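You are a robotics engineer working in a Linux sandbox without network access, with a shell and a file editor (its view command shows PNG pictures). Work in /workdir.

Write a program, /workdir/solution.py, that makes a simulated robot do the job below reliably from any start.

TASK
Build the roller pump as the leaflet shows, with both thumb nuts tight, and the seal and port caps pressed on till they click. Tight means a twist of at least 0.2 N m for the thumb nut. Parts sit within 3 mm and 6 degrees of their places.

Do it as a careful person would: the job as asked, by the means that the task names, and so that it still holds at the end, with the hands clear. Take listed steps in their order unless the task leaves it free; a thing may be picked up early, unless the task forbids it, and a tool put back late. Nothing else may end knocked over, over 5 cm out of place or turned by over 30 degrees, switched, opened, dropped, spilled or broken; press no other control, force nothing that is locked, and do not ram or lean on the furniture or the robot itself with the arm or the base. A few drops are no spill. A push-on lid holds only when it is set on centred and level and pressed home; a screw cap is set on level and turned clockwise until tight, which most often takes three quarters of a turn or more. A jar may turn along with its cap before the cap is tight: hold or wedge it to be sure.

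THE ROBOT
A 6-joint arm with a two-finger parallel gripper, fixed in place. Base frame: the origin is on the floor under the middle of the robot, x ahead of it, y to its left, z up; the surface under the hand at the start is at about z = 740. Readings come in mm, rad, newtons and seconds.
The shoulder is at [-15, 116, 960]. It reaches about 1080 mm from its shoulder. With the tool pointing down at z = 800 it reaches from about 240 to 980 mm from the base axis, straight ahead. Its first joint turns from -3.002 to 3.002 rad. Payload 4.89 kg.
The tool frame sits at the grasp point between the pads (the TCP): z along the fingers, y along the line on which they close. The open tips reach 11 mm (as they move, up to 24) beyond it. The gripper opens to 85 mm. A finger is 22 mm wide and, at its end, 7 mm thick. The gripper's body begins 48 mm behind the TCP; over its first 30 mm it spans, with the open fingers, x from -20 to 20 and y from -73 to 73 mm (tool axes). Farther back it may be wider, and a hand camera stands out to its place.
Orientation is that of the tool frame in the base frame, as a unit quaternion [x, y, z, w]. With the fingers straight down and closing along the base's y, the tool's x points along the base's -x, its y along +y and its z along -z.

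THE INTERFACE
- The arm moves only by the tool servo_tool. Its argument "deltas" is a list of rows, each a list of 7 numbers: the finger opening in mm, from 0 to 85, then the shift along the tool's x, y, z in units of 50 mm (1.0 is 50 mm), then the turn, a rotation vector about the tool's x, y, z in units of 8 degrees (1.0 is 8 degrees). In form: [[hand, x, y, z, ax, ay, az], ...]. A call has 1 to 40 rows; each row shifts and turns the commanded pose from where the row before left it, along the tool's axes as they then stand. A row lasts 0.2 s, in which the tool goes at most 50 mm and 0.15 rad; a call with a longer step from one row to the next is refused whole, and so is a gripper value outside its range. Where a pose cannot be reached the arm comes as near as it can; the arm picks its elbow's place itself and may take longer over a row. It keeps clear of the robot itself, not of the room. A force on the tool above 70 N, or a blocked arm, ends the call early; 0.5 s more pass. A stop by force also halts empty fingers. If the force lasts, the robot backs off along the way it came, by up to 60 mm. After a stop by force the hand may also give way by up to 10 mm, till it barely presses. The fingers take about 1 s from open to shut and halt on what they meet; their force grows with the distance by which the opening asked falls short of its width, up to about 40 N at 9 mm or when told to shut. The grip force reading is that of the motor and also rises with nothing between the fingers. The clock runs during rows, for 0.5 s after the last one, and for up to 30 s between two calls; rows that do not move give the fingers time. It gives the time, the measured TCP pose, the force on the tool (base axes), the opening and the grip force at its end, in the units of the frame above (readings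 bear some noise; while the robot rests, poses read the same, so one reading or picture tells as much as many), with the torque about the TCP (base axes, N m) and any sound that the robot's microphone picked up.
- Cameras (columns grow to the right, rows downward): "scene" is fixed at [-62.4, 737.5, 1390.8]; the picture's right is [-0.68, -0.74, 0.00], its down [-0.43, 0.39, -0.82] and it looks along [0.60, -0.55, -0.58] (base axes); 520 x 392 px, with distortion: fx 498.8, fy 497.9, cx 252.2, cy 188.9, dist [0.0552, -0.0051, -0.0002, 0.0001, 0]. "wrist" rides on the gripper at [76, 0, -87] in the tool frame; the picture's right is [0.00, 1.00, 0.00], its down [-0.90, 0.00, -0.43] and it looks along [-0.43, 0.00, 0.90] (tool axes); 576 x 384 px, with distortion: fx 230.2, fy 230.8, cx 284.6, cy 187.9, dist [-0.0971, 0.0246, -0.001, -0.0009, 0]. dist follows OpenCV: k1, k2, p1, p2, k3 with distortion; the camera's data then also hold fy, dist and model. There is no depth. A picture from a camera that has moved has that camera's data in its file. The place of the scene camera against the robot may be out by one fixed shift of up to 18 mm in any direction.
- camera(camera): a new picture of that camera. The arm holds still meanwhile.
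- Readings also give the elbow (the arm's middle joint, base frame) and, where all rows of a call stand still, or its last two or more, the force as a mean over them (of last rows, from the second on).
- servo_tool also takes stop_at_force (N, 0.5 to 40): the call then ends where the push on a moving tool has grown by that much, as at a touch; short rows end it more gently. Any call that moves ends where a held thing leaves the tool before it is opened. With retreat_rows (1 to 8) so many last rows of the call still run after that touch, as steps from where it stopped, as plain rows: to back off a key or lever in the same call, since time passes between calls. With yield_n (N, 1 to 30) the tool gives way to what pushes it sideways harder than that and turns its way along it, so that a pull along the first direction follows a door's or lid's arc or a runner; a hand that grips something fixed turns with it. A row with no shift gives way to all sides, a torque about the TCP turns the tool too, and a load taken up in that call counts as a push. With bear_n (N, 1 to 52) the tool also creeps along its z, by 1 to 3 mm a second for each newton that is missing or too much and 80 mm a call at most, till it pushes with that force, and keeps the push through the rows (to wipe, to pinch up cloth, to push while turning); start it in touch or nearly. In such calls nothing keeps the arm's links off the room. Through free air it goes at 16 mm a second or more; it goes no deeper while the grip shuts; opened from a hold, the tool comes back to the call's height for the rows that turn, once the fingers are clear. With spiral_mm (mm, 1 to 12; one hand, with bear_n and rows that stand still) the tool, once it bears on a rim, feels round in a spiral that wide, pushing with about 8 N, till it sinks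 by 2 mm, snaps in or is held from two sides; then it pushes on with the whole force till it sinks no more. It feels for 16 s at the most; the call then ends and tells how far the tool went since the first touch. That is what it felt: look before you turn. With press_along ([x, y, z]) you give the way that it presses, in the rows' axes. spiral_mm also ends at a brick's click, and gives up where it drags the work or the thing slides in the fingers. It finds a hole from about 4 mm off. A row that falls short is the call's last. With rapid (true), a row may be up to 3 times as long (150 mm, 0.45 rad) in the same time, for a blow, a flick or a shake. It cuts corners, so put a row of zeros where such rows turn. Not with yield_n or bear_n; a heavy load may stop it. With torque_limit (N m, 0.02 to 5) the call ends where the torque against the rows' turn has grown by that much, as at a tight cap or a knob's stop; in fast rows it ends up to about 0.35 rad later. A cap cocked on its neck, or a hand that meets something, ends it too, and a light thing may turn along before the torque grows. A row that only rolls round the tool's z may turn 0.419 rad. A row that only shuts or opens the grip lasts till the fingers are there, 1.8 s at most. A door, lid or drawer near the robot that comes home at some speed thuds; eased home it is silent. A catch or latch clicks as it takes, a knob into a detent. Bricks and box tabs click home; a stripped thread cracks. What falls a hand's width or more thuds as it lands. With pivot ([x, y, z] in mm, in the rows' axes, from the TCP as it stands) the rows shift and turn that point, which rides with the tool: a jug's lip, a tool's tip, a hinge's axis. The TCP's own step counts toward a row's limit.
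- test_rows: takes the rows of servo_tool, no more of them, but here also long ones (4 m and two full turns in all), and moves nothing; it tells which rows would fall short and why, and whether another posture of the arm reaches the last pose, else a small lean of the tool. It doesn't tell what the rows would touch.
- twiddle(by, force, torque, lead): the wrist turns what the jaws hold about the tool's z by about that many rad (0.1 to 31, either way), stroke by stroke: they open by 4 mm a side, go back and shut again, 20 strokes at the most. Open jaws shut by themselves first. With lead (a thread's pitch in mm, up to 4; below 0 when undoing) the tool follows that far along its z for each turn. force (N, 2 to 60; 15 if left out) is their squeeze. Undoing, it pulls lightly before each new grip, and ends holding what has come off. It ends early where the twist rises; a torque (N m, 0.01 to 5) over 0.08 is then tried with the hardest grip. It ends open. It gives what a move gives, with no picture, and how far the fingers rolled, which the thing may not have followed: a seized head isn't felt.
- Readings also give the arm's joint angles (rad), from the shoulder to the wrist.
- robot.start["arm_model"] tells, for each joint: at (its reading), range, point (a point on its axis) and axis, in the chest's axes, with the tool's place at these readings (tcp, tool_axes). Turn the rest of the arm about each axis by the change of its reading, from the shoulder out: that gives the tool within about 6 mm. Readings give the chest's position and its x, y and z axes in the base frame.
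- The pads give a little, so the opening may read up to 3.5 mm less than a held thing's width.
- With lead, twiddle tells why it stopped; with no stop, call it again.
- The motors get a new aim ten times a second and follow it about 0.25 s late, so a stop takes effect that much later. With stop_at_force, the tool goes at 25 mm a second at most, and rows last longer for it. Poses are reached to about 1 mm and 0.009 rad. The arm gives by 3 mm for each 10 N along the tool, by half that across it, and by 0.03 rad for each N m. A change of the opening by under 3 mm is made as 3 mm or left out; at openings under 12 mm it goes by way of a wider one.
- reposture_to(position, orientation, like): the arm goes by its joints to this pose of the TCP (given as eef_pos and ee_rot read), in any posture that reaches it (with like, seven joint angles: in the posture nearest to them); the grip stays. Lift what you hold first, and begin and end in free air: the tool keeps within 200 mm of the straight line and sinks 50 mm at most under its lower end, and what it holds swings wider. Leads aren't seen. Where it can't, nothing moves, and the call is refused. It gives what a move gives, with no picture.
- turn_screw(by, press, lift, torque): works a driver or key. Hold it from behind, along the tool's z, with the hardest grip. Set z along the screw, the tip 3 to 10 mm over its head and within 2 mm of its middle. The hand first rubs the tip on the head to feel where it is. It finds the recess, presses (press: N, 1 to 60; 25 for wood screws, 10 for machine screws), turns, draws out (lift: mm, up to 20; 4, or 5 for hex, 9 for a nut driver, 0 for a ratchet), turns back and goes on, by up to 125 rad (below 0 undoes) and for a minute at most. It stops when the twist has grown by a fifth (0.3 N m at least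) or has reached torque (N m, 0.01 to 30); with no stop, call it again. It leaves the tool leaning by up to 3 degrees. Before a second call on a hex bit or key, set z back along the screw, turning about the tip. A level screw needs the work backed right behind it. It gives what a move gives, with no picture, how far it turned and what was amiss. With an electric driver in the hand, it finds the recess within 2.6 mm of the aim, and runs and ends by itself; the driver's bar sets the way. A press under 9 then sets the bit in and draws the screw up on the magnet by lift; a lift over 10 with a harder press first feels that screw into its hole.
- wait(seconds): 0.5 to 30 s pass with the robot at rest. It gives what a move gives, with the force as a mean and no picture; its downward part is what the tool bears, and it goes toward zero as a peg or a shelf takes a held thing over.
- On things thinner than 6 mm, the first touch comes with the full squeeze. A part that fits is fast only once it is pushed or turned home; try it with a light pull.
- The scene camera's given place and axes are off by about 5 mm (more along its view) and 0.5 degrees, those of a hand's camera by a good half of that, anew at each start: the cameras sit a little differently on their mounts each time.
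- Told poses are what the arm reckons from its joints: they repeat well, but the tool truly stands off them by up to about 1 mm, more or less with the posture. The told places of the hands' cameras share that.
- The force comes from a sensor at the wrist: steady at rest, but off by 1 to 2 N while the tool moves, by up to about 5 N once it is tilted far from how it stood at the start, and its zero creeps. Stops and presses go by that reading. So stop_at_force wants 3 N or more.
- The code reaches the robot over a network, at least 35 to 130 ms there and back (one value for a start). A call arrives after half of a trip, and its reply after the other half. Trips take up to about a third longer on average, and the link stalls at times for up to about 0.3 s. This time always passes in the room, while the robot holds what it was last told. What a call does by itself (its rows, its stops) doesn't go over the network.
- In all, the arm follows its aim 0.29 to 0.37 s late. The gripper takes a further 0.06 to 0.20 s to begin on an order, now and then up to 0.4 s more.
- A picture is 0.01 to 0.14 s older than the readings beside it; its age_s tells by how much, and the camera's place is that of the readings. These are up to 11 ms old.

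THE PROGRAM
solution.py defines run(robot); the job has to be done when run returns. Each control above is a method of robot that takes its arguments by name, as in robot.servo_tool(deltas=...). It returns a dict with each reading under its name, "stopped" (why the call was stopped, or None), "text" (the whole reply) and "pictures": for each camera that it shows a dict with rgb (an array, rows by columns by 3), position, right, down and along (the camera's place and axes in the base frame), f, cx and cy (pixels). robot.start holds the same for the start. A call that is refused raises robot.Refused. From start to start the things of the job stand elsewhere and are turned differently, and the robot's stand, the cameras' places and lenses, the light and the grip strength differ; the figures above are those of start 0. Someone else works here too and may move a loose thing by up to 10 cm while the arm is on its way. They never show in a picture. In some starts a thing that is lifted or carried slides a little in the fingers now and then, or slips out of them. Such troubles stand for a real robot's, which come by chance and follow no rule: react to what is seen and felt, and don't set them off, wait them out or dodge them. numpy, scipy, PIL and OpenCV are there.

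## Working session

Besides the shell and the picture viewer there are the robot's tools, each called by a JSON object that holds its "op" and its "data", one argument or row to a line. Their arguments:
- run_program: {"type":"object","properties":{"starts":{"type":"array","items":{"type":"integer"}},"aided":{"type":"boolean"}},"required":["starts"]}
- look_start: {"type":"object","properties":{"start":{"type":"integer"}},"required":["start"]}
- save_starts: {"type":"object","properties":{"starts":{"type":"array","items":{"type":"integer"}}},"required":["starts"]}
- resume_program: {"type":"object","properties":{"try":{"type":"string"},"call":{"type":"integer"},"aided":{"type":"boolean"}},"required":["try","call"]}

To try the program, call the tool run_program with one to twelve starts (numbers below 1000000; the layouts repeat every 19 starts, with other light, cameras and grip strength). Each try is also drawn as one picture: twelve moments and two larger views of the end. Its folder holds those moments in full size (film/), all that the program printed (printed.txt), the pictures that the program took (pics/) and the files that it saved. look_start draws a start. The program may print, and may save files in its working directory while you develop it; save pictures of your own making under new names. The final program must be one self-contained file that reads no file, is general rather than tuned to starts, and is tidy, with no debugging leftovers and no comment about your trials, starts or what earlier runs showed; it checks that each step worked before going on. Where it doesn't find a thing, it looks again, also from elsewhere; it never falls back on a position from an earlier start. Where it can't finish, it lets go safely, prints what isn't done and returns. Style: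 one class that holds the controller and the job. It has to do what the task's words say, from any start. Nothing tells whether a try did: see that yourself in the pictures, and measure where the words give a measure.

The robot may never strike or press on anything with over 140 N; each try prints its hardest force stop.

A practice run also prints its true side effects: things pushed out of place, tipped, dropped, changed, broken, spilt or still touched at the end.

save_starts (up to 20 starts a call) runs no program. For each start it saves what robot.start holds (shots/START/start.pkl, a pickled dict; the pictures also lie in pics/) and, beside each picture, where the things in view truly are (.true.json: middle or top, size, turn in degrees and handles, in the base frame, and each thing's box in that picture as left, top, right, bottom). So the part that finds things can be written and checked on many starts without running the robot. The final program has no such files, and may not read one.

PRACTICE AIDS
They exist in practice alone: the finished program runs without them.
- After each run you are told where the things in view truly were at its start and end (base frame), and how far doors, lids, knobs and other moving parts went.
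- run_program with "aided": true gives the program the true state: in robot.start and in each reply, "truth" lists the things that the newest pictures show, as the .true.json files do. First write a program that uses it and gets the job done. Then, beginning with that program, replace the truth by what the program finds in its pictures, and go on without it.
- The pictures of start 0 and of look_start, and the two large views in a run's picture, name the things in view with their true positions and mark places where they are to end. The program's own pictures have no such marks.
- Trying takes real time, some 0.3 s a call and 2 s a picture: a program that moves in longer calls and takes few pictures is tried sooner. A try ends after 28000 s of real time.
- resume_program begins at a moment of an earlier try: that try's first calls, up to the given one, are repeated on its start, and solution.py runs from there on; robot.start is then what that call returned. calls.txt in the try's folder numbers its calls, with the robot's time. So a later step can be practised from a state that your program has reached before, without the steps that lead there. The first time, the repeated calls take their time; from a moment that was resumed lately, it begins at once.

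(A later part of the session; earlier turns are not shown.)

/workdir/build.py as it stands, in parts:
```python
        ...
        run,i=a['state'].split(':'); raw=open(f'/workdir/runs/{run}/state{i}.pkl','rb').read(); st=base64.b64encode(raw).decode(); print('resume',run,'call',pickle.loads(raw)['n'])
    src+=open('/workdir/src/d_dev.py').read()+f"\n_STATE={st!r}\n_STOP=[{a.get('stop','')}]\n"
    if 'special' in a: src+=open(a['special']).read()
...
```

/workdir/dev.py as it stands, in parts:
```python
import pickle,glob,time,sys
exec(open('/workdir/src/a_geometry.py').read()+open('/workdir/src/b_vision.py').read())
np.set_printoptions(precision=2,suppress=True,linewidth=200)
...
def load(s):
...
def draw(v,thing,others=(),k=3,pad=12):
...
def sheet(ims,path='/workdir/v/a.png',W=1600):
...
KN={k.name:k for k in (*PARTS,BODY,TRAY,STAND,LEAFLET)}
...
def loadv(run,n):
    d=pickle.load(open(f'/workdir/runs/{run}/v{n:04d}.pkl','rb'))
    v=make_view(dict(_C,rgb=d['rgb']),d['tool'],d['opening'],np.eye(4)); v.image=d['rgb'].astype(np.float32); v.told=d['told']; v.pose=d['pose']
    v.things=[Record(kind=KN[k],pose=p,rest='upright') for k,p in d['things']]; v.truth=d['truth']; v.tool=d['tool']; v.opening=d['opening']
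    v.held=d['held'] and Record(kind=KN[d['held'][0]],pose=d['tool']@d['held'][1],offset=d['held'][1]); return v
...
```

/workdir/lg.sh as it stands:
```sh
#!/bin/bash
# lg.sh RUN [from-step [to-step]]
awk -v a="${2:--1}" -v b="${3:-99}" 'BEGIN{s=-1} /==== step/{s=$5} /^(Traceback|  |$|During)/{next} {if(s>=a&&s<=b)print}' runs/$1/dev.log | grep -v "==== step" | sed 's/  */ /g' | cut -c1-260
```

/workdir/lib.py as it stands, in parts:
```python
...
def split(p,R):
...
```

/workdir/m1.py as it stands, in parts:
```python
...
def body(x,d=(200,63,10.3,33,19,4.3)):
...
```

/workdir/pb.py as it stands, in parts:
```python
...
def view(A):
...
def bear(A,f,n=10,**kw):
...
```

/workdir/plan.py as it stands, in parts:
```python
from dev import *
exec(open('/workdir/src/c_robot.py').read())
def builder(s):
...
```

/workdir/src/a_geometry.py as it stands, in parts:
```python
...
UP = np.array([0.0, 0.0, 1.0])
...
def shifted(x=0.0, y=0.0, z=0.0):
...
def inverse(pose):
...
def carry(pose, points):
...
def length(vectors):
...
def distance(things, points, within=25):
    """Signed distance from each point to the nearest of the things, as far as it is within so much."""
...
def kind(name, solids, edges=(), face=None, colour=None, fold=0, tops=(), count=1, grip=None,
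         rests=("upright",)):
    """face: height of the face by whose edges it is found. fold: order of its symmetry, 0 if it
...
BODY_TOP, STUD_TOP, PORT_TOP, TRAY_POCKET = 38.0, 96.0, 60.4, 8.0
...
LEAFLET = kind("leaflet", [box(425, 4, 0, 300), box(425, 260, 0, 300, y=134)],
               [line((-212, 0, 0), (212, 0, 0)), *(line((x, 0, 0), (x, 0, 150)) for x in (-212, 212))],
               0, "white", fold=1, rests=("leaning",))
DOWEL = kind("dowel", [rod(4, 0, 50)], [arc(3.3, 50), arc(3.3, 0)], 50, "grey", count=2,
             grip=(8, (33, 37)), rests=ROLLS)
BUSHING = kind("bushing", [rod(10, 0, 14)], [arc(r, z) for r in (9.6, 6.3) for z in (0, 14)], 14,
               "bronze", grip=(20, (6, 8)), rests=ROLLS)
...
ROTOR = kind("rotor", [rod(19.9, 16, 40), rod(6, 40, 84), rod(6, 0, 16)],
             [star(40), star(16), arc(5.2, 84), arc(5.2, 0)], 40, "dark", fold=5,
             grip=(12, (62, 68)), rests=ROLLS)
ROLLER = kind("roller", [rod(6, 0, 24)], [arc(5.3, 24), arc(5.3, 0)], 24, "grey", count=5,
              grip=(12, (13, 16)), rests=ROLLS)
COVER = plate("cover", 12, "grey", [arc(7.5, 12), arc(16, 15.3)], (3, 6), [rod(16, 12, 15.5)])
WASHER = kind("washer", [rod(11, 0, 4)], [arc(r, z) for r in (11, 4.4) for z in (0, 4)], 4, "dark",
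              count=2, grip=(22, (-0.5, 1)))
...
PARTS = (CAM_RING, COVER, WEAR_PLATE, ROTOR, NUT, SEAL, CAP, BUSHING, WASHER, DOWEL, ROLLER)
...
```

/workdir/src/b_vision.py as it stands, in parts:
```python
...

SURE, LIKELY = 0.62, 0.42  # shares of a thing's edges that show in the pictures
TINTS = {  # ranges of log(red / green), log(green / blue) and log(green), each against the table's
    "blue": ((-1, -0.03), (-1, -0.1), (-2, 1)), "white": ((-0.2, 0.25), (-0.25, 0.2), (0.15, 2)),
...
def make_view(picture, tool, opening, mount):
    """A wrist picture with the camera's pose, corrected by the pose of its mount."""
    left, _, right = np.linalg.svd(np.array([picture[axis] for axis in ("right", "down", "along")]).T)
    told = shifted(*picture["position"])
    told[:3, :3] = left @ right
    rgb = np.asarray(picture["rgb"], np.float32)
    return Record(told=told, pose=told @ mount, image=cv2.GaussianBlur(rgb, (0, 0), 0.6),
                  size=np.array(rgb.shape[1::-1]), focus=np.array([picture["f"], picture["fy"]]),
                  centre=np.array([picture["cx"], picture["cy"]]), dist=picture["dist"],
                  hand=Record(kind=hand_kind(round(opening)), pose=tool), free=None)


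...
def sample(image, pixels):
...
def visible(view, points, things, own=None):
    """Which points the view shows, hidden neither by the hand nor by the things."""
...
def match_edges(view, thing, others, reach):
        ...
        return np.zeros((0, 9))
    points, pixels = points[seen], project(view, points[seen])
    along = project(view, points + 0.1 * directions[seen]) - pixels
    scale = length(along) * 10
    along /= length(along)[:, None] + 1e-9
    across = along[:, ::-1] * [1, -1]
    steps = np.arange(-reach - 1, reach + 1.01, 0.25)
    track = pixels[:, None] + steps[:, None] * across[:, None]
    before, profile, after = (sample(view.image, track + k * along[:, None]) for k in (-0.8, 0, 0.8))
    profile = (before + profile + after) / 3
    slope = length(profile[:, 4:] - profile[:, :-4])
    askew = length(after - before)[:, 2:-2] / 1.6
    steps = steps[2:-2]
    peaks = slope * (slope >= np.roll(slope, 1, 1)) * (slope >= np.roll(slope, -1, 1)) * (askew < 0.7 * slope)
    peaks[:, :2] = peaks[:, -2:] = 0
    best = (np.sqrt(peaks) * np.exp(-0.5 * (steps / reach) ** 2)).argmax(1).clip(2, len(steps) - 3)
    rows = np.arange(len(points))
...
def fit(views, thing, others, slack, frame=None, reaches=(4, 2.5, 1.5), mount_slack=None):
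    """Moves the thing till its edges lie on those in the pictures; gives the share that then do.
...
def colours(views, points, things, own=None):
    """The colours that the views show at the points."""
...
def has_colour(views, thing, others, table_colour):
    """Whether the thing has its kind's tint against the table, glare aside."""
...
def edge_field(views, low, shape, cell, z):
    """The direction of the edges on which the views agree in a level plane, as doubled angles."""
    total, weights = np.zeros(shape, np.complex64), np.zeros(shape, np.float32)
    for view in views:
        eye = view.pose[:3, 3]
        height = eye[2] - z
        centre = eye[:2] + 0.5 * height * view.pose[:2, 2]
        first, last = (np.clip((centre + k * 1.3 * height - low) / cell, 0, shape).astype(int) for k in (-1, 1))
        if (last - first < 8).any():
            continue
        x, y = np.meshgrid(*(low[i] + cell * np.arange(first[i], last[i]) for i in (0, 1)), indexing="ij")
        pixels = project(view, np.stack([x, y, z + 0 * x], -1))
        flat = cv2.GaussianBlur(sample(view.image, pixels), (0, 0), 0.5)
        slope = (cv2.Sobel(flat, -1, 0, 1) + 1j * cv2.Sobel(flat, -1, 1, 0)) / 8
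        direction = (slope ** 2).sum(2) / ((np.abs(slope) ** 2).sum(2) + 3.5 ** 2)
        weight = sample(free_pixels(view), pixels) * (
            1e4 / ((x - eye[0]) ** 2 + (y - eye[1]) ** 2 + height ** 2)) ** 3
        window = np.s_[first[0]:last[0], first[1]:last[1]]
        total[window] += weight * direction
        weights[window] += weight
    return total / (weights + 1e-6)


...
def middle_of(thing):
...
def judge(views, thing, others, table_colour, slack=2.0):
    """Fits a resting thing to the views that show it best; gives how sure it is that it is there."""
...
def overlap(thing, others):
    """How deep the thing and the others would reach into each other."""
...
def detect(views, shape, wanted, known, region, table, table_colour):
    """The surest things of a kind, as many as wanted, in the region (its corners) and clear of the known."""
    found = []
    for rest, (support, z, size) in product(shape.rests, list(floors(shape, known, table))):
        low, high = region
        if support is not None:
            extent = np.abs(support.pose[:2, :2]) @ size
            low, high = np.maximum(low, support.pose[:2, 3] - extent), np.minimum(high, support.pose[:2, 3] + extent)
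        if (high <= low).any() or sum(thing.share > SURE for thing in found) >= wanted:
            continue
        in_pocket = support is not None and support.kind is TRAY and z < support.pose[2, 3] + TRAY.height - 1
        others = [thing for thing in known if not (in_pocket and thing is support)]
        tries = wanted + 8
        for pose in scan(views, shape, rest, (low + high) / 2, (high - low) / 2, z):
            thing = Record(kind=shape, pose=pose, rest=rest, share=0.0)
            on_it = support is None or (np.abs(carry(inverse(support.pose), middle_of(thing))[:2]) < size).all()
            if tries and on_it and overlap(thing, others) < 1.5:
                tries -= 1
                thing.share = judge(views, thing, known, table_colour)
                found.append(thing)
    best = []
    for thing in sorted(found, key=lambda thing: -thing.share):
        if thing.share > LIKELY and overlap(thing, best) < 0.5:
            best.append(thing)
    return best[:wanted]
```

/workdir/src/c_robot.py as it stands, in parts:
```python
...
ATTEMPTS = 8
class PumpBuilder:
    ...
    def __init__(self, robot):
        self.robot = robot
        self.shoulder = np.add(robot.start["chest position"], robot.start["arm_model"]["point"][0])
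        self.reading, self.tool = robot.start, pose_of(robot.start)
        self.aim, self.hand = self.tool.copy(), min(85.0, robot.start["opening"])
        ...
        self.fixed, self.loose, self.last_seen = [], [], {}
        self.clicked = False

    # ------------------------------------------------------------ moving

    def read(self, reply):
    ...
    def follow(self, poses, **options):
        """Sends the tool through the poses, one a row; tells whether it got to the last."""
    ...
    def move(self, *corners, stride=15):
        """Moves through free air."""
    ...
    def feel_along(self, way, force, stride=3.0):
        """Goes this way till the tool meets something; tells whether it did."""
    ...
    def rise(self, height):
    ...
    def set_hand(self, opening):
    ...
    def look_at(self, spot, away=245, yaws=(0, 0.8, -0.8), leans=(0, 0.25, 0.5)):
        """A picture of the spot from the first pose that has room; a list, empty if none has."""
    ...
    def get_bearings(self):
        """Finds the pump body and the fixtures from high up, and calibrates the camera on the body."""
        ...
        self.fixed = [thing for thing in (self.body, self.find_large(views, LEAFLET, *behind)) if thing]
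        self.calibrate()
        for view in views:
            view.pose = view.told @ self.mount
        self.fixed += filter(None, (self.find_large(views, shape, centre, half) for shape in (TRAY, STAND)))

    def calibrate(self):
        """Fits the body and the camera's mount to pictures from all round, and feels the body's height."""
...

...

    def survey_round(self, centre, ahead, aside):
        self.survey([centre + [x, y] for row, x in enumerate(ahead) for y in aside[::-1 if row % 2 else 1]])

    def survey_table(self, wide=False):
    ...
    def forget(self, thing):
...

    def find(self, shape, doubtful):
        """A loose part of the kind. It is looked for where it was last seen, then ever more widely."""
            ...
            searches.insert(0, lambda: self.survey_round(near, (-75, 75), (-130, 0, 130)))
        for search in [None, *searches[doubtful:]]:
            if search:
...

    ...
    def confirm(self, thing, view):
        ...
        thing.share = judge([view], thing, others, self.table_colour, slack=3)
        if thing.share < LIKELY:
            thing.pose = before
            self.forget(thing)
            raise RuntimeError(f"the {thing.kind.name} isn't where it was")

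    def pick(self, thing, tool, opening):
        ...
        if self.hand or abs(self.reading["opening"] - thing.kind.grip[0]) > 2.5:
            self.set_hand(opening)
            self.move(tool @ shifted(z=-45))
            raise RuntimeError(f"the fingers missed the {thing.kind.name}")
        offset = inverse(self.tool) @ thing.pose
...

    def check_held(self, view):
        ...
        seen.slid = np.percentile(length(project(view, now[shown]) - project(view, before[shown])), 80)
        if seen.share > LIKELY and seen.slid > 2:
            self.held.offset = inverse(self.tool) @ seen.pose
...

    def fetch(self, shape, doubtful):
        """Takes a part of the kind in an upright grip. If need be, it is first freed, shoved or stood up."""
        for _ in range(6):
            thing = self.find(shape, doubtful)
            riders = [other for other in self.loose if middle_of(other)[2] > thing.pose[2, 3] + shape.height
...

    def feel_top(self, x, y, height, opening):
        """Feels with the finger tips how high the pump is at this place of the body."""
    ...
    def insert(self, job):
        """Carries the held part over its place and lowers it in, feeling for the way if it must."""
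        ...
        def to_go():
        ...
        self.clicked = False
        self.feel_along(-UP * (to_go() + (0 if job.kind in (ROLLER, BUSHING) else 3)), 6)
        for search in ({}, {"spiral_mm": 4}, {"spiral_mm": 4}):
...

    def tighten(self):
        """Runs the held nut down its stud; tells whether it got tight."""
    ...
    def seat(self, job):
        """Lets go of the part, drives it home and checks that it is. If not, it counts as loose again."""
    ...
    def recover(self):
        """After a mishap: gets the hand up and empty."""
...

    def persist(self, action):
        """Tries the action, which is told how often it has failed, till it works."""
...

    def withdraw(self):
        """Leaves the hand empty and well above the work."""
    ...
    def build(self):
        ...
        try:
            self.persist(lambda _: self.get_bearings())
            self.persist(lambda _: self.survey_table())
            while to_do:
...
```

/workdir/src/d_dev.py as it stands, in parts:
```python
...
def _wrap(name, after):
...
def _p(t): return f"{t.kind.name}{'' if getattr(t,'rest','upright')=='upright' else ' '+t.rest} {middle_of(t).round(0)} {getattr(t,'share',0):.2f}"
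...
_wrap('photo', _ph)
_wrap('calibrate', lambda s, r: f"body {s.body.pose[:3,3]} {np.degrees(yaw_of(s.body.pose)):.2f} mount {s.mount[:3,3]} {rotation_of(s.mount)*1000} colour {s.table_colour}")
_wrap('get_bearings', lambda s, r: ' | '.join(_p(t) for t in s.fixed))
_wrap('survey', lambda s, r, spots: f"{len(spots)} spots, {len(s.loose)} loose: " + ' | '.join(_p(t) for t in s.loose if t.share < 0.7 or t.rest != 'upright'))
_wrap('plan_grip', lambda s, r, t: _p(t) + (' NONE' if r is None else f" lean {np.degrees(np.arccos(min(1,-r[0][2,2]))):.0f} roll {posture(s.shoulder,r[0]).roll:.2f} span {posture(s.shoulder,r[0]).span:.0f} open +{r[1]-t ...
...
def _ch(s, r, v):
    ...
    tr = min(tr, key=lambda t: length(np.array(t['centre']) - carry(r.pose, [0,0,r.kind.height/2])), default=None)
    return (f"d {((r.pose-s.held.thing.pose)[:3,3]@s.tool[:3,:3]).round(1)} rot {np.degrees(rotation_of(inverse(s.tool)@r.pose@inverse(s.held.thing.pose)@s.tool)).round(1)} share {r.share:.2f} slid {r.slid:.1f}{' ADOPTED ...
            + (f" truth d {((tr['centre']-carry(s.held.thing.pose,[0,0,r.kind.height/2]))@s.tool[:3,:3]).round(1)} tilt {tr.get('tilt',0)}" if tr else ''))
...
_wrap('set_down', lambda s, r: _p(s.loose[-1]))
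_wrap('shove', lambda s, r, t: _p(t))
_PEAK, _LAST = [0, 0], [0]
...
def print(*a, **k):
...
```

```bash
cd /workdir && python3 - <<'EOF'
p='/workdir/src/b_vision.py'; s=open(p).read()
s=s.replace('''    rgb = np.asarray(picture["rgb"], np.float32)
    return Record(told=told, pose=told @ mount, image=cv2.GaussianBlur(rgb, (0, 0), 0.6),
''','''    rgb = cv2.GaussianBlur(np.asarray(picture["rgb"], np.float32), (0, 0), 0.6)
    grey = rgb.mean(2, keepdims=True)
    return Record(told=told, pose=told @ mount, image=rgb, vivid=grey + VIVID * (rgb - grey),
''')
s=s.replace("sample(view.image, track","sample(view.vivid, track").replace("cv2.GaussianBlur(sample(view.image, pixels)","cv2.GaussianBlur(sample(view.vivid, pixels)")
s=s.replace("TINTS = {","VIVID = 3  # tints bear less grain than brightness, so their edges count for so much more\nTINTS = {")
open(p,'w').write(s)
p='/workdir/dev.py'; s=open(p).read()
s=s.replace("v.told=d['told'];","g=v.image.mean(2,keepdims=True); v.vivid=g+VIVID*(v.image-g); v.told=d['told'];")
open(p,'w').write(s)
EOF
cat > t7.py <<'EOF'
import dev
from dev import *
dev.VIVID=float(sys.argv[1]); dev.LIKELY=0.05; dev.SURE=2
rows={}
for s in map(int,sys.argv[2:]):
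    V=load(s); _,kn,mount,ref=pickle.load(open(f'cache/det{s}.pkl','rb'))
    for v in V['low']: v.pose=v.told@mount
    M=pickle.load(open(f'cache/map{s}.pkl','rb')); T=[Record(kind=KN[k],pose=p,rest=r) for k,p,r in M]; b=kn[0][:2,3]
    for t in T[4:]:
        u=Record(**vars(t)); rows.setdefault(t.kind.name,[[],[]])[0].append(judge(V['low'],u,[o for o in T if o is not t],ref))
    for K in (ROLLER,DOWEL,WASHER):
        F=detect(V['low'],K,1,T,(b-[270,700],b+[330,560]),kn[0][2,3],ref); rows[K.name][1].append(F[0].share if F else 0)
print('VIVID',dev.VIVID)
for k,(a,f) in rows.items(): print(k,np.sort(a)[:4],np.mean(a).round(2),'false',np.sort(f)[::-1][:4])
EOF
python3 t7.py 1 0 3 5 8 13 15 > /tmp/a.txt & python3 t7.py 3 0 3 5 8 13 15 > /tmp/b.txt; wait; cat /tmp/a.txt /tmp/b.txt
```

```text
VIVID 1.0
cam ring [0.9  0.93 0.94 0.97] 0.95 false []
cover [0.8  0.86 0.93 0.93] 0.9 false []
wear plate [0.74 0.79 0.79 0.88] 0.83 false []
rotor [0.6  0.66 0.71 0.74] 0.71 false []
thumb nut [0.81 0.85 0.86 0.87] 0.89 false []
seal [0.73 0.78 0.88 0.9 ] 0.87 false []
port cap [0.72 0.78 0.81 0.82] 0.85 false []
bushing [0.88 0.89 0.92 0.95] 0.93 false []
washer [0.72 0.74 0.74 0.8 ] 0.82 false [0.28 0.27 0.25 0.22]
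dowel [0.62 0.65 0.68 0.69] 0.72 false [0.52 0.52 0.52 0.44]
roller [0.6  0.61 0.61 0.62] 0.75 false [0.47 0.46 0.45 0.42]
VIVID 3.0
cam ring [0.89 0.9  0.94 0.98] 0.95 false []
cover [0.8  0.86 0.93 0.94] 0.91 false []
wear plate [0.75 0.77 0.81 0.89] 0.85 false []
rotor [0.61 0.66 0.73 0.75] 0.72 false []
thumb nut [0.66 0.76 0.77 0.78] 0.81 false []
seal [0.87 0.91 0.94 0.95] 0.93 false []
port cap [0.72 0.79 0.81 0.83] 0.87 false []
bushing [0.78 0.82 0.96 0.97] 0.91 false []
washer [0.74 0.75 0.76 0.8 ] 0.83 false [0.31 0.27 0.27 0.23]
dowel [0.62 0.67 0.69 0.69] 0.73 false [0.6  0.49 0.45 0.43]
roller [0.62 0.63 0.63 0.64] 0.76 false [0.51 0.42 0.41 0.41]
```

```bash
cd /workdir && cat > t8.py <<'EOF'
import dev
from dev import *
dev.VIVID=2; dev.LIKELY=0.36; dev.SURE=2
ims=[]
for s in map(int,sys.argv[2:]):
    V=load(s); _,kn,mount,ref=pickle.load(open(f'cache/det{s}.pkl','rb'))
    for v in V['low']: v.pose=v.told@mount
    M=pickle.load(open(f'cache/map{s}.pkl','rb')); T=[Record(kind=KN[k],pose=p,rest=r) for k,p,r in M]; b=kn[0][:2,3]
    for K in (ROLLER,DOWEL):
        for t in detect(V['low'],K,2,T,(b-[270,700],b+[330,560]),kn[0][2,3],ref):
            vs=[v for v in sorted(V['low'],key=lambda v:length(v.pose[:3,3]-middle_of(t))) if visible(v,middle_of(t)[None],T)[0]]
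            if vs:
                im=draw(vs[0],t,T,k=3,pad=16); cv2.putText(im,f'{s} {t.share:.2f} z{t.pose[2,3]-kn[0][2,3]:.0f}',(2,12),0,.45,(255,255,0),1); ims.append(im)
pickle.dump(ims,open(sys.argv[1],'wb'))
EOF
python3 t8.py /tmp/i1.pkl 0 3 5 8 & python3 t8.py /tmp/i2.pkl 13 15 2 17; wait; python3 -c "
from dev import *
sheet(pickle.load(open('/tmp/i1.pkl','rb'))+pickle.load(open('/tmp/i2.pkl','rb')))"
```

```text
(no output)
```

View /workdir/v/a.png

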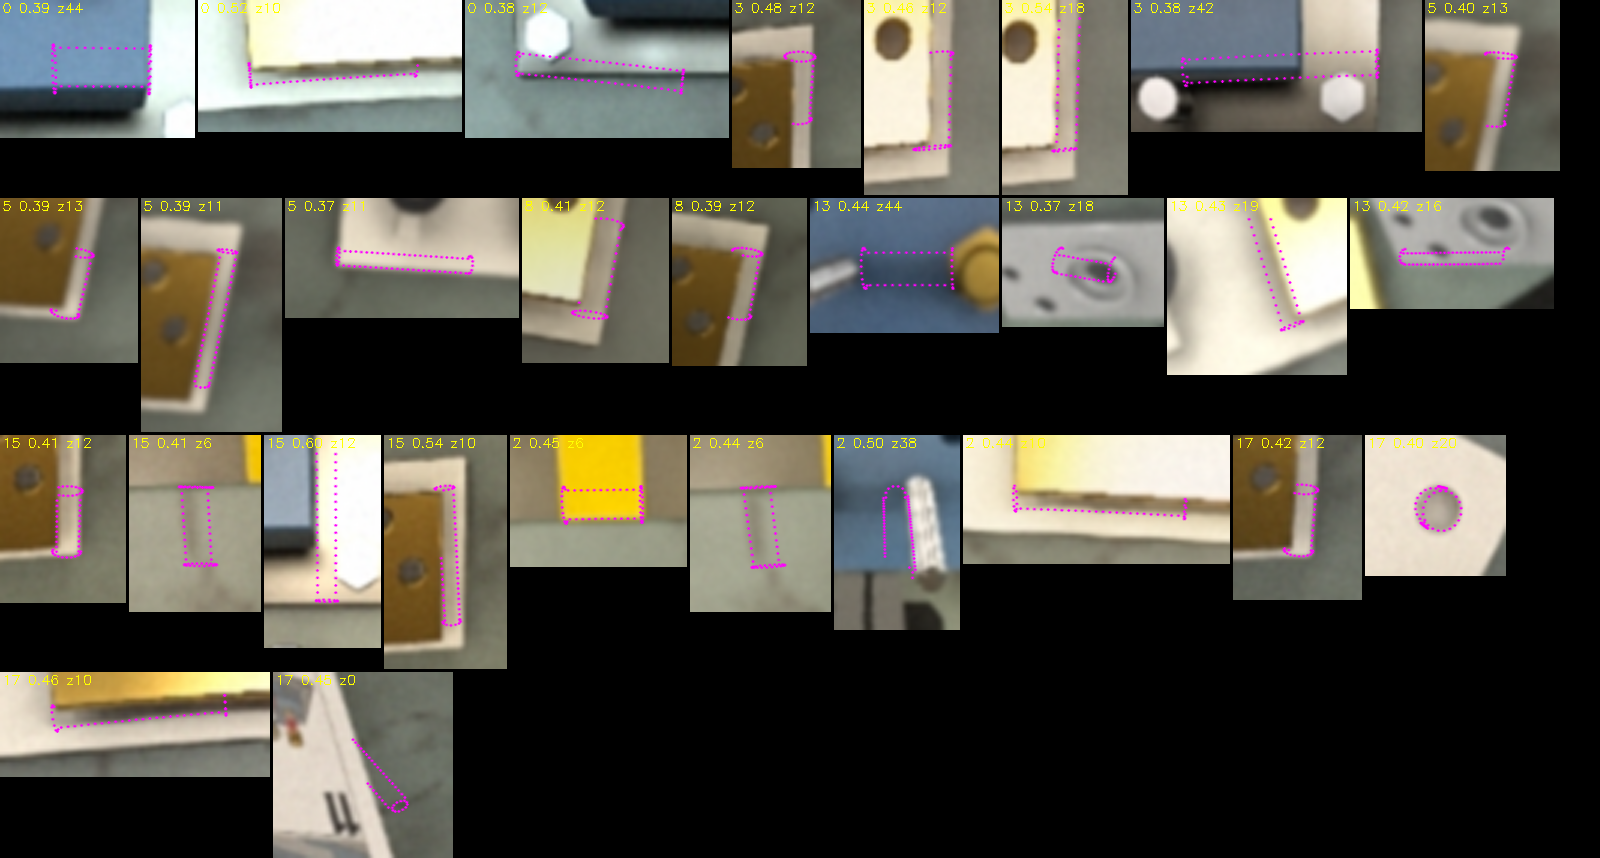

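```bash
cd /workdir && python3 - <<'EOF'
p='/workdir/src/b_vision.py'; s=open(p).read()
s=s.replace("VIVID = 3 ","VIVID = 2 ")
s=s.replace("SURE, LIKELY = 0.62, 0.42  #","SURE, LIKELY, FAINT = 0.62, 0.44, 0.27  #")
s=s.replace('''"""The surest things of a kind, as many as wanted, in the region (its corners) and clear of the known."""''','''"""What may be things of a kind in the region (its corners), clear of the known ones; the surest first.
    The search ends when as many as wanted are sure."""''')
s=s.replace('''        if thing.share > LIKELY and overlap(thing, best) < 0.5:
            best.append(thing)
    return best[:wanted]''','''        if thing.share > FAINT and overlap(thing, best) < 0.5:
            best.append(thing)
    return best''')
open(p,'w').write(s)

p='/workdir/src/c_robot.py'; s=open(p).read()
def sub(a,b,new):
    global s
    i=s.index(a); j=s.index(b,i) if b else len(s)
    s=s[:i]+new+s[j:]
s=s.replace('''        self.clicked = False

''','''        self.misses, self.surveys, self.clicked = [], 0, False

''',1)
s=s.replace("        self.calibrate()\n        for view in views:\n            view.pose = view.told @ self.mount\n","        self.calibrate(views)\n")
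sub('    def calibrate(','    def survey_round(','''    def calibrate(self, far_views):
        """Fits the body and the camera's mount to pictures from all round, and feels the body's height."""
        views = []
        for along, yaw, away, lean in ((0, 0, 240, 0.35), (90, -0.8, 260, 0), (0, -1.6, 200, 0), (-60, -2.3, 200, 0),
                                       (-110, 0, 200, 0), (110, 0, 200, 0), (-90, 0.8, 260, 0), (60, 2.3, 200, 0),
                                       (0, 1.6, 200, 0)):
            views += self.look_at(carry(self.body.pose, [along, 0, BODY_TOP]), away, (yaw,), (lean, 0.3))
        slack, mount_slack = [5, 5, 2, 0, 0, 0.05], [4, 4, 3, 0.01, 0.01, 0.01]
        if fit(views, self.body, [], slack, None, (8, 6, 4, 2.5, 1.5), mount_slack) < LIKELY:
            raise RuntimeError("the pump body doesn't show clearly")
        self.table = self.body.pose[2, 3]
        self.table += self.feel_top(0, 20, BODY_TOP, 0) - BODY_TOP
        self.rise(30)
        self.body.pose[2, 3], slack[2] = self.table, 0
        for view in far_views:
            view.pose = view.told @ inverse(views[0].told) @ views[0].pose
        fit(views + far_views, self.body, [], slack, None, (2.5, 2.5, 1.5), mount_slack)
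        self.mount = inverse(views[0].told) @ views[0].pose
        around = carry(self.body.pose, [(x, y, 0) for x in range(-300, 300, 10) for y in range(-200, 100, 10)])
        self.table_colour = np.median(colours(views, around, self.fixed), 0)

    def look_closer(self, thing):
        """Judges a doubtful thing anew, by close pictures from two sides."""
        views = [view for yaws in ((0.7, 0), (-0.7, 0)) for view in self.look_at(middle_of(thing), 190, yaws)]
        if views:
            thing.share = judge(views, thing, self.fixed + self.loose, self.table_colour)

    def survey(self, spots):
        """Looks at these spots of the table, each time from another side, and takes stock of the parts there."""
        leaflet = [thing for thing in self.fixed if thing.kind is LEAFLET]
        spots = [spot for spot in spots if distance(leaflet, np.array([[*spot, self.table]]))[0] > -30]
        yaws, self.surveys = np.roll([0, 0.6, -0.6], self.surveys), self.surveys + 1
        views = [view for spot in spots for view in self.look_at(np.r_[spot, self.table], yaws=yaws)]
        if not views:
            return
        region = np.min(spots, 0) - 110, np.max(spots, 0) + 130
        for thing in self.loose:
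            if (middle_of(thing)[:2].clip(*region) == middle_of(thing)[:2]).all():
                self.forget(thing)
        for shape in PARTS:
            known = self.fixed + self.loose
            wanted = shape.count - sum(thing.kind is shape for thing in known)
            found = detect(views, shape, wanted, known, region, self.table, self.table_colour) if wanted else []
            found = [thing for thing in found if sum(length(middle_of(thing) - miss) < 3 for miss in self.misses) < 2]
            for thing in found[:wanted + 3]:
                if thing.share < SURE and sum(other.share > SURE for other in found) < wanted:
                    self.look_closer(thing)
            found = sorted(found[:wanted + 3], key=lambda thing: -thing.share)[:wanted]
            self.loose += [thing for thing in found if thing.share > LIKELY]

''')
s=s.replace("def find(self, shape, doubtful):","def find(self, shape):").replace("[None, *searches[doubtful:]]","[None, *searches]")
s=s.replace("def fetch(self, shape, doubtful):","def fetch(self, shape):").replace("self.find(shape, doubtful)","self.find(shape)")
s=s.replace("        if thing.share < LIKELY:\n            thing.pose = before\n","        if thing.share < FAINT:\n            thing.pose = before\n            self.misses.append(middle_of(thing))\n")
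s=s.replace('''            self.set_hand(opening)
            self.move(tool @ shifted(z=-45))
''','''            self.misses.append(middle_of(thing))
            self.set_hand(opening)
            self.move(tool @ shifted(z=-45))
''')
s=s.replace("seen.slid > 2:","seen.slid > 2.5:")
sub("        self.feel_along(-UP * (to_go()","    def tighten(",'''        stuck = 0
        while to_go() > job.leeway:
            before = to_go()
            if stuck == 0:
                self.feel_along(-UP * (before + (0 if job.kind in (ROLLER, BUSHING) else 3)), 6)
            elif stuck == 1:
                self.bear(bear_n=10)
            elif stuck < 4:
                self.bear(bear_n=20 if job.kind in (DOWEL, BUSHING) else 11, spiral_mm=4)
            else:
                raise RuntimeError(f"the {job.kind.name} won't go in")
            stuck = 0 if stuck and to_go() < before - 1.5 else stuck + 1

''')
s=s.replace('''    def feel_top(''','''    def bear(self, **options):
        """Lets the tool bear down by itself, then takes the load off."""
        self.follow([self.aim] * 6, **options)
        self.aim = shifted(z=-0.4 * max(0, self.reading["force"][2])) @ self.tool
        self.follow([self.tool] * 2)

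    def feel_top(''')
sub("    def persist(","    def withdraw(",'''    def persist(self, action, *arguments):
        """Tries the action till it works."""
        for failures in range(ATTEMPTS):
            try:
                if failures:
                    self.recover()
                return action(*arguments)
            except (RuntimeError, self.robot.Refused) as trouble:
                print(f"{trouble}; trying again")
        raise LookupError("too many attempts failed")

    def put_in(self, job):
        self.fetch(job.kind)
        self.insert(job)
        self.seat(job)

    def do(self, job):
        if job.kind is COVER or job.kind is ROLLER and job.at == 0:
            self.persist(self.true_rotor)
        self.persist(self.put_in, job)

''')
s=s.replace("self.persist(lambda _: self.get_bearings())","self.persist(self.get_bearings)").replace("self.persist(lambda _: self.survey_table())","self.persist(self.survey_table)")
open(p,'w').write(s)
p='/workdir/src/d_dev.py'; s=open(p).read()
s=s.replace("_wrap('calibrate', lambda s, r:","_wrap('calibrate', lambda s, r, v:").replace("r.slid>2 ","r.slid>2.5 ")
s=s.replace("_wrap('shove'","_wrap('look_closer', lambda s, r, t: _p(t))\n_wrap('shove'")
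s=s.replace("if t.share < 0.7 or","if t.share < 0.6 or")
open(p,'w').write(s)
EOF
python3 build.py dev
```

```text
(no output)
```

{"op": "run_program", "data": {
  "starts": [0,1,13],
  "aided": true
}}

```text
start 0: the program ran to its end; ended at 1043 s after 448 calls; force stops 0; side effects: none; picture: runs/021_start0/film.png
truly, at the start (base frame, mm): bronze bushing middle [574.0, 346.0, 747.0], turned -155.0 degrees; pump dowel middle [549.0, 618.0, 773.0], turned -94.0 degrees; pump dowel middle [538.0, 442.0, 773.0], turned -94.0 degrees; pump rotor middle [494.0, 323.0, 782.0], turned 94.0 degrees; pump roller middle [440.0, 491.0, 752.0], turned -131.0 degrees; pump roller middle [419.0, 260.0, 752.0], turned -16.0 degrees; pump roller middle [622.0, 442.0, 752.0], turned 127.0 degrees; pump roller middle [537.0, 249.0, 752.0], turned 115.0 degrees; brass wear plate middle [507.0, 37.0, 756.0], turned -87.0 degrees; cam ring middle [617.0, 16.0, 752.0], turned -99.0 degrees; pump cover middle [726.0, 13.0, 748.0], turned 47.0 degrees; thick washer middle [512.0, -55.0, 756.0], turned -87.0 degrees; thick washer middle [515.0, -105.0, 756.0], turned -87.0 degrees; thumb nut middle [431.0, -62.0, 747.0], turned 146.0 degrees; port cap middle [752.0, 188.0, 749.0], turned 123.0 degrees; thumb nut middle [612.0, -103.0, 747.0], turned 100.0 degrees
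truly, at the end (base frame, mm): pump dowel middle [641.0, 217.0, 789.0], turned -164.0 degrees; pump dowel middle [641.0, 283.0, 790.0], turned -94.0 degrees; pump rotor middle [660.0, 250.0, 808.0], turned 42.0 degrees; pump roller middle [569.0, 191.0, 752.0], turned -150.0 degrees; pump roller middle [657.0, 232.0, 794.0], turned -97.0 degrees; pump roller middle [622.0, 442.0, 752.0], turned 127.0 degrees; pump roller middle [571.0, 250.0, 752.0], turned 123.0 degrees; brass wear plate middle [660.0, 250.0, 780.0], turned -90.0 degrees; cam ring middle [660.0, 249.0, 794.0], turned -91.0 degrees; pump cover middle [726.0, 13.0, 748.0], turned 47.0 degrees; thick washer middle [512.0, -55.0, 756.0], turned -87.0 degrees; thick washer middle [515.0, -105.0, 756.0], turned -87.0 degrees; thumb nut middle [431.0, -62.0, 747.0], turned 146.0 degrees; port cap middle [752.0, 188.0, 749.0], turned 123.0 degrees; thumb nut middle [612.0, -103.0, 747.0], turned 100.0 degrees; port cap middle [794.0, -75.0, 749.0], turned -155.0 degrees
the roller isn't home; trying again
the roller won't go in; trying again
the roller won't go in; trying again
the roller won't go in; trying again
the roller won't go in; trying again
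the roller isn't where it was; trying again
the roller won't go in; trying again
the roller won't go in; trying again
Stopped: too many attempts failed. Not put in: roller, roller, roller, roller, roller, cover, washer, washer, thumb nut, thumb nut, seal, port cap, port cap.

start 1: the program ran to its end; ended at 1141 s after 494 calls; force stops 0; side effects: none; picture: runs/021_start1/film.png
truly, at the start (base frame, mm): bronze bushing middle [596.0, 280.0, 747.0], turned 131.0 degrees; pump dowel middle [691.0, 515.0, 773.0], turned -94.0 degrees; pump dowel middle [678.0, 339.0, 773.0], turned -94.0 degrees; pump rotor middle [728.0, 219.0, 759.0], turned 78.0 degrees; pump roller middle [496.0, 478.0, 752.0], turned -127.0 degrees; pump roller middle [475.0, 180.0, 752.0], turned -62.0 degrees; pump roller middle [437.0, 262.0, 752.0], turned 115.0 degrees; pump roller middle [603.0, 605.0, 752.0], turned 66.0 degrees; pump roller middle [747.0, 173.0, 752.0], turned -111.0 degrees; brass wear plate middle [490.0, -96.0, 756.0], turned -99.0 degrees; cam ring middle [477.0, 59.0, 752.0], turned -147.0 degrees; pump cover middle [736.0, -167.0, 748.0], turned 72.0 degrees; thick washer middle [475.0, -187.0, 756.0], turned -99.0 degrees; thick washer middle [467.0, -236.0, 756.0], turned -99.0 degrees; thumb nut middle [513.0, -370.0, 747.0], turned 176.0 degrees; port cap middle [524.0, 167.0, 749.0], turned -85.0 degrees
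truly, at the end (base frame, mm): pump dowel middle [641.0, 183.0, 789.0], turned -94.0 degrees; pump dowel middle [641.0, 117.0, 789.0], turned -134.0 degrees; pump rotor middle [661.0, 150.0, 808.0], turned 170.0 degrees; pump roller middle [749.0, 181.0, 752.0], turned -177.0 degrees; pump roller middle [570.0, 59.0, 752.0], turned -79.0 degrees; pump roller middle [570.0, 119.0, 752.0], turned 32.0 degrees; pump roller middle [750.0, 119.0, 752.0], turned -157.0 degrees; brass wear plate middle [660.0, 150.0, 780.0], turned -90.0 degrees; cam ring middle [660.0, 150.0, 794.0], turned -91.0 degrees; pump cover middle [736.0, -167.0, 748.0], turned 72.0 degrees; thick washer middle [475.0, -187.0, 756.0], turned -99.0 degrees; thick washer middle [467.0, -236.0, 756.0], turned -99.0 degrees; thumb nut middle [513.0, -370.0, 747.0], turned 176.0 degrees; port cap middle [524.0, 167.0, 749.0], turned -85.0 degrees; thumb nut middle [605.0, -37.0, 747.0], turned -86.0 degrees; port cap middle [614.0, -246.0, 749.0], turned -151.0 degrees
the roller isn't home; trying again
the roller won't go in; trying again
the roller won't go in; trying again
the roller won't go in; trying again
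the roller won't go in; trying again
the roller won't go in; trying again
the roller won't go in; trying again
the roller won't go in; trying again
Stopped: too many attempts failed. Not put in: roller, roller, roller, roller, roller, cover, washer, washer, thumb nut, thumb nut, seal, port cap, port cap.

start 13: the program ran to its end; ended at 1149 s after 464 calls; force stops 0; side effects: none; picture: runs/021_start13/film.png
truly, at the start (base frame, mm): bronze bushing middle [734.0, 544.0, 747.0], turned 66.0 degrees; pump dowel middle [800.0, 463.0, 773.0], turned -90.0 degrees; pump dowel middle [800.0, 287.0, 773.0], turned -90.0 degrees; pump rotor middle [665.0, 469.0, 782.0], turned 110.0 degrees; pump roller middle [755.0, 167.0, 752.0], turned -81.0 degrees; pump roller middle [902.0, 494.0, 752.0], turned -121.0 degrees; pump roller middle [923.0, 208.0, 752.0], turned 134.0 degrees; pump roller middle [740.0, 31.0, 752.0], turned 47.0 degrees; pump roller middle [694.0, 402.0, 752.0], turned 134.0 degrees; brass wear plate middle [684.0, -97.0, 756.0], turned -69.0 degrees; cam ring middle [720.0, 106.0, 752.0], turned -12.0 degrees; pump cover middle [1080.0, -123.0, 748.0], turned 93.0 degrees; thick washer middle [717.0, -183.0, 756.0], turned -69.0 degrees; thick washer middle [734.0, -230.0, 756.0], turned -69.0 degrees; thumb nut middle [848.0, -348.0, 747.0], turned 21.0 degrees; port cap middle [845.0, -140.0, 749.0], turned -77.0 degrees
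truly, at the end (base frame, mm): pump dowel middle [841.0, 133.0, 789.0], turned -80.0 degrees; pump dowel middle [841.0, 67.0, 789.0], turned -130.0 degrees; pump rotor middle [860.0, 100.0, 808.0], turned 46.0 degrees; pump roller middle [767.0, 130.0, 752.0], turned -145.0 degrees; pump roller middle [923.0, 208.0, 752.0], turned 134.0 degrees; pump roller middle [770.0, 69.0, 752.0], turned 14.0 degrees; pump roller middle [694.0, 402.0, 752.0], turned 134.0 degrees; brass wear plate middle [860.0, 100.0, 780.0], turned -90.0 degrees; cam ring middle [860.0, 101.0, 794.0], turned -90.0 degrees; pump cover middle [1080.0, -123.0, 748.0], turned 93.0 degrees; thick washer middle [717.0, -183.0, 756.0], turned -69.0 degrees; thick washer middle [734.0, -230.0, 756.0], turned -69.0 degrees; thumb nut middle [848.0, -348.0, 747.0], turned 21.0 degrees; port cap middle [845.0, -140.0, 749.0], turned -77.0 degrees; thumb nut middle [918.0, -155.0, 747.0], turned -63.0 degrees; port cap middle [1022.0, -270.0, 749.0], turned 173.0 degrees
the roller isn't home; trying again
the roller won't go in; trying again
the roller won't go in; trying again
the roller won't go in; trying again
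the roller won't go in; trying again
the roller won't go in; trying again
the roller won't go in; trying again
the roller won't go in; trying again
Stopped: too many attempts failed. Not put in: roller, roller, roller, roller, roller, cover, washer, washer, thumb nut, thumb nut, seal, port cap, port cap.
```

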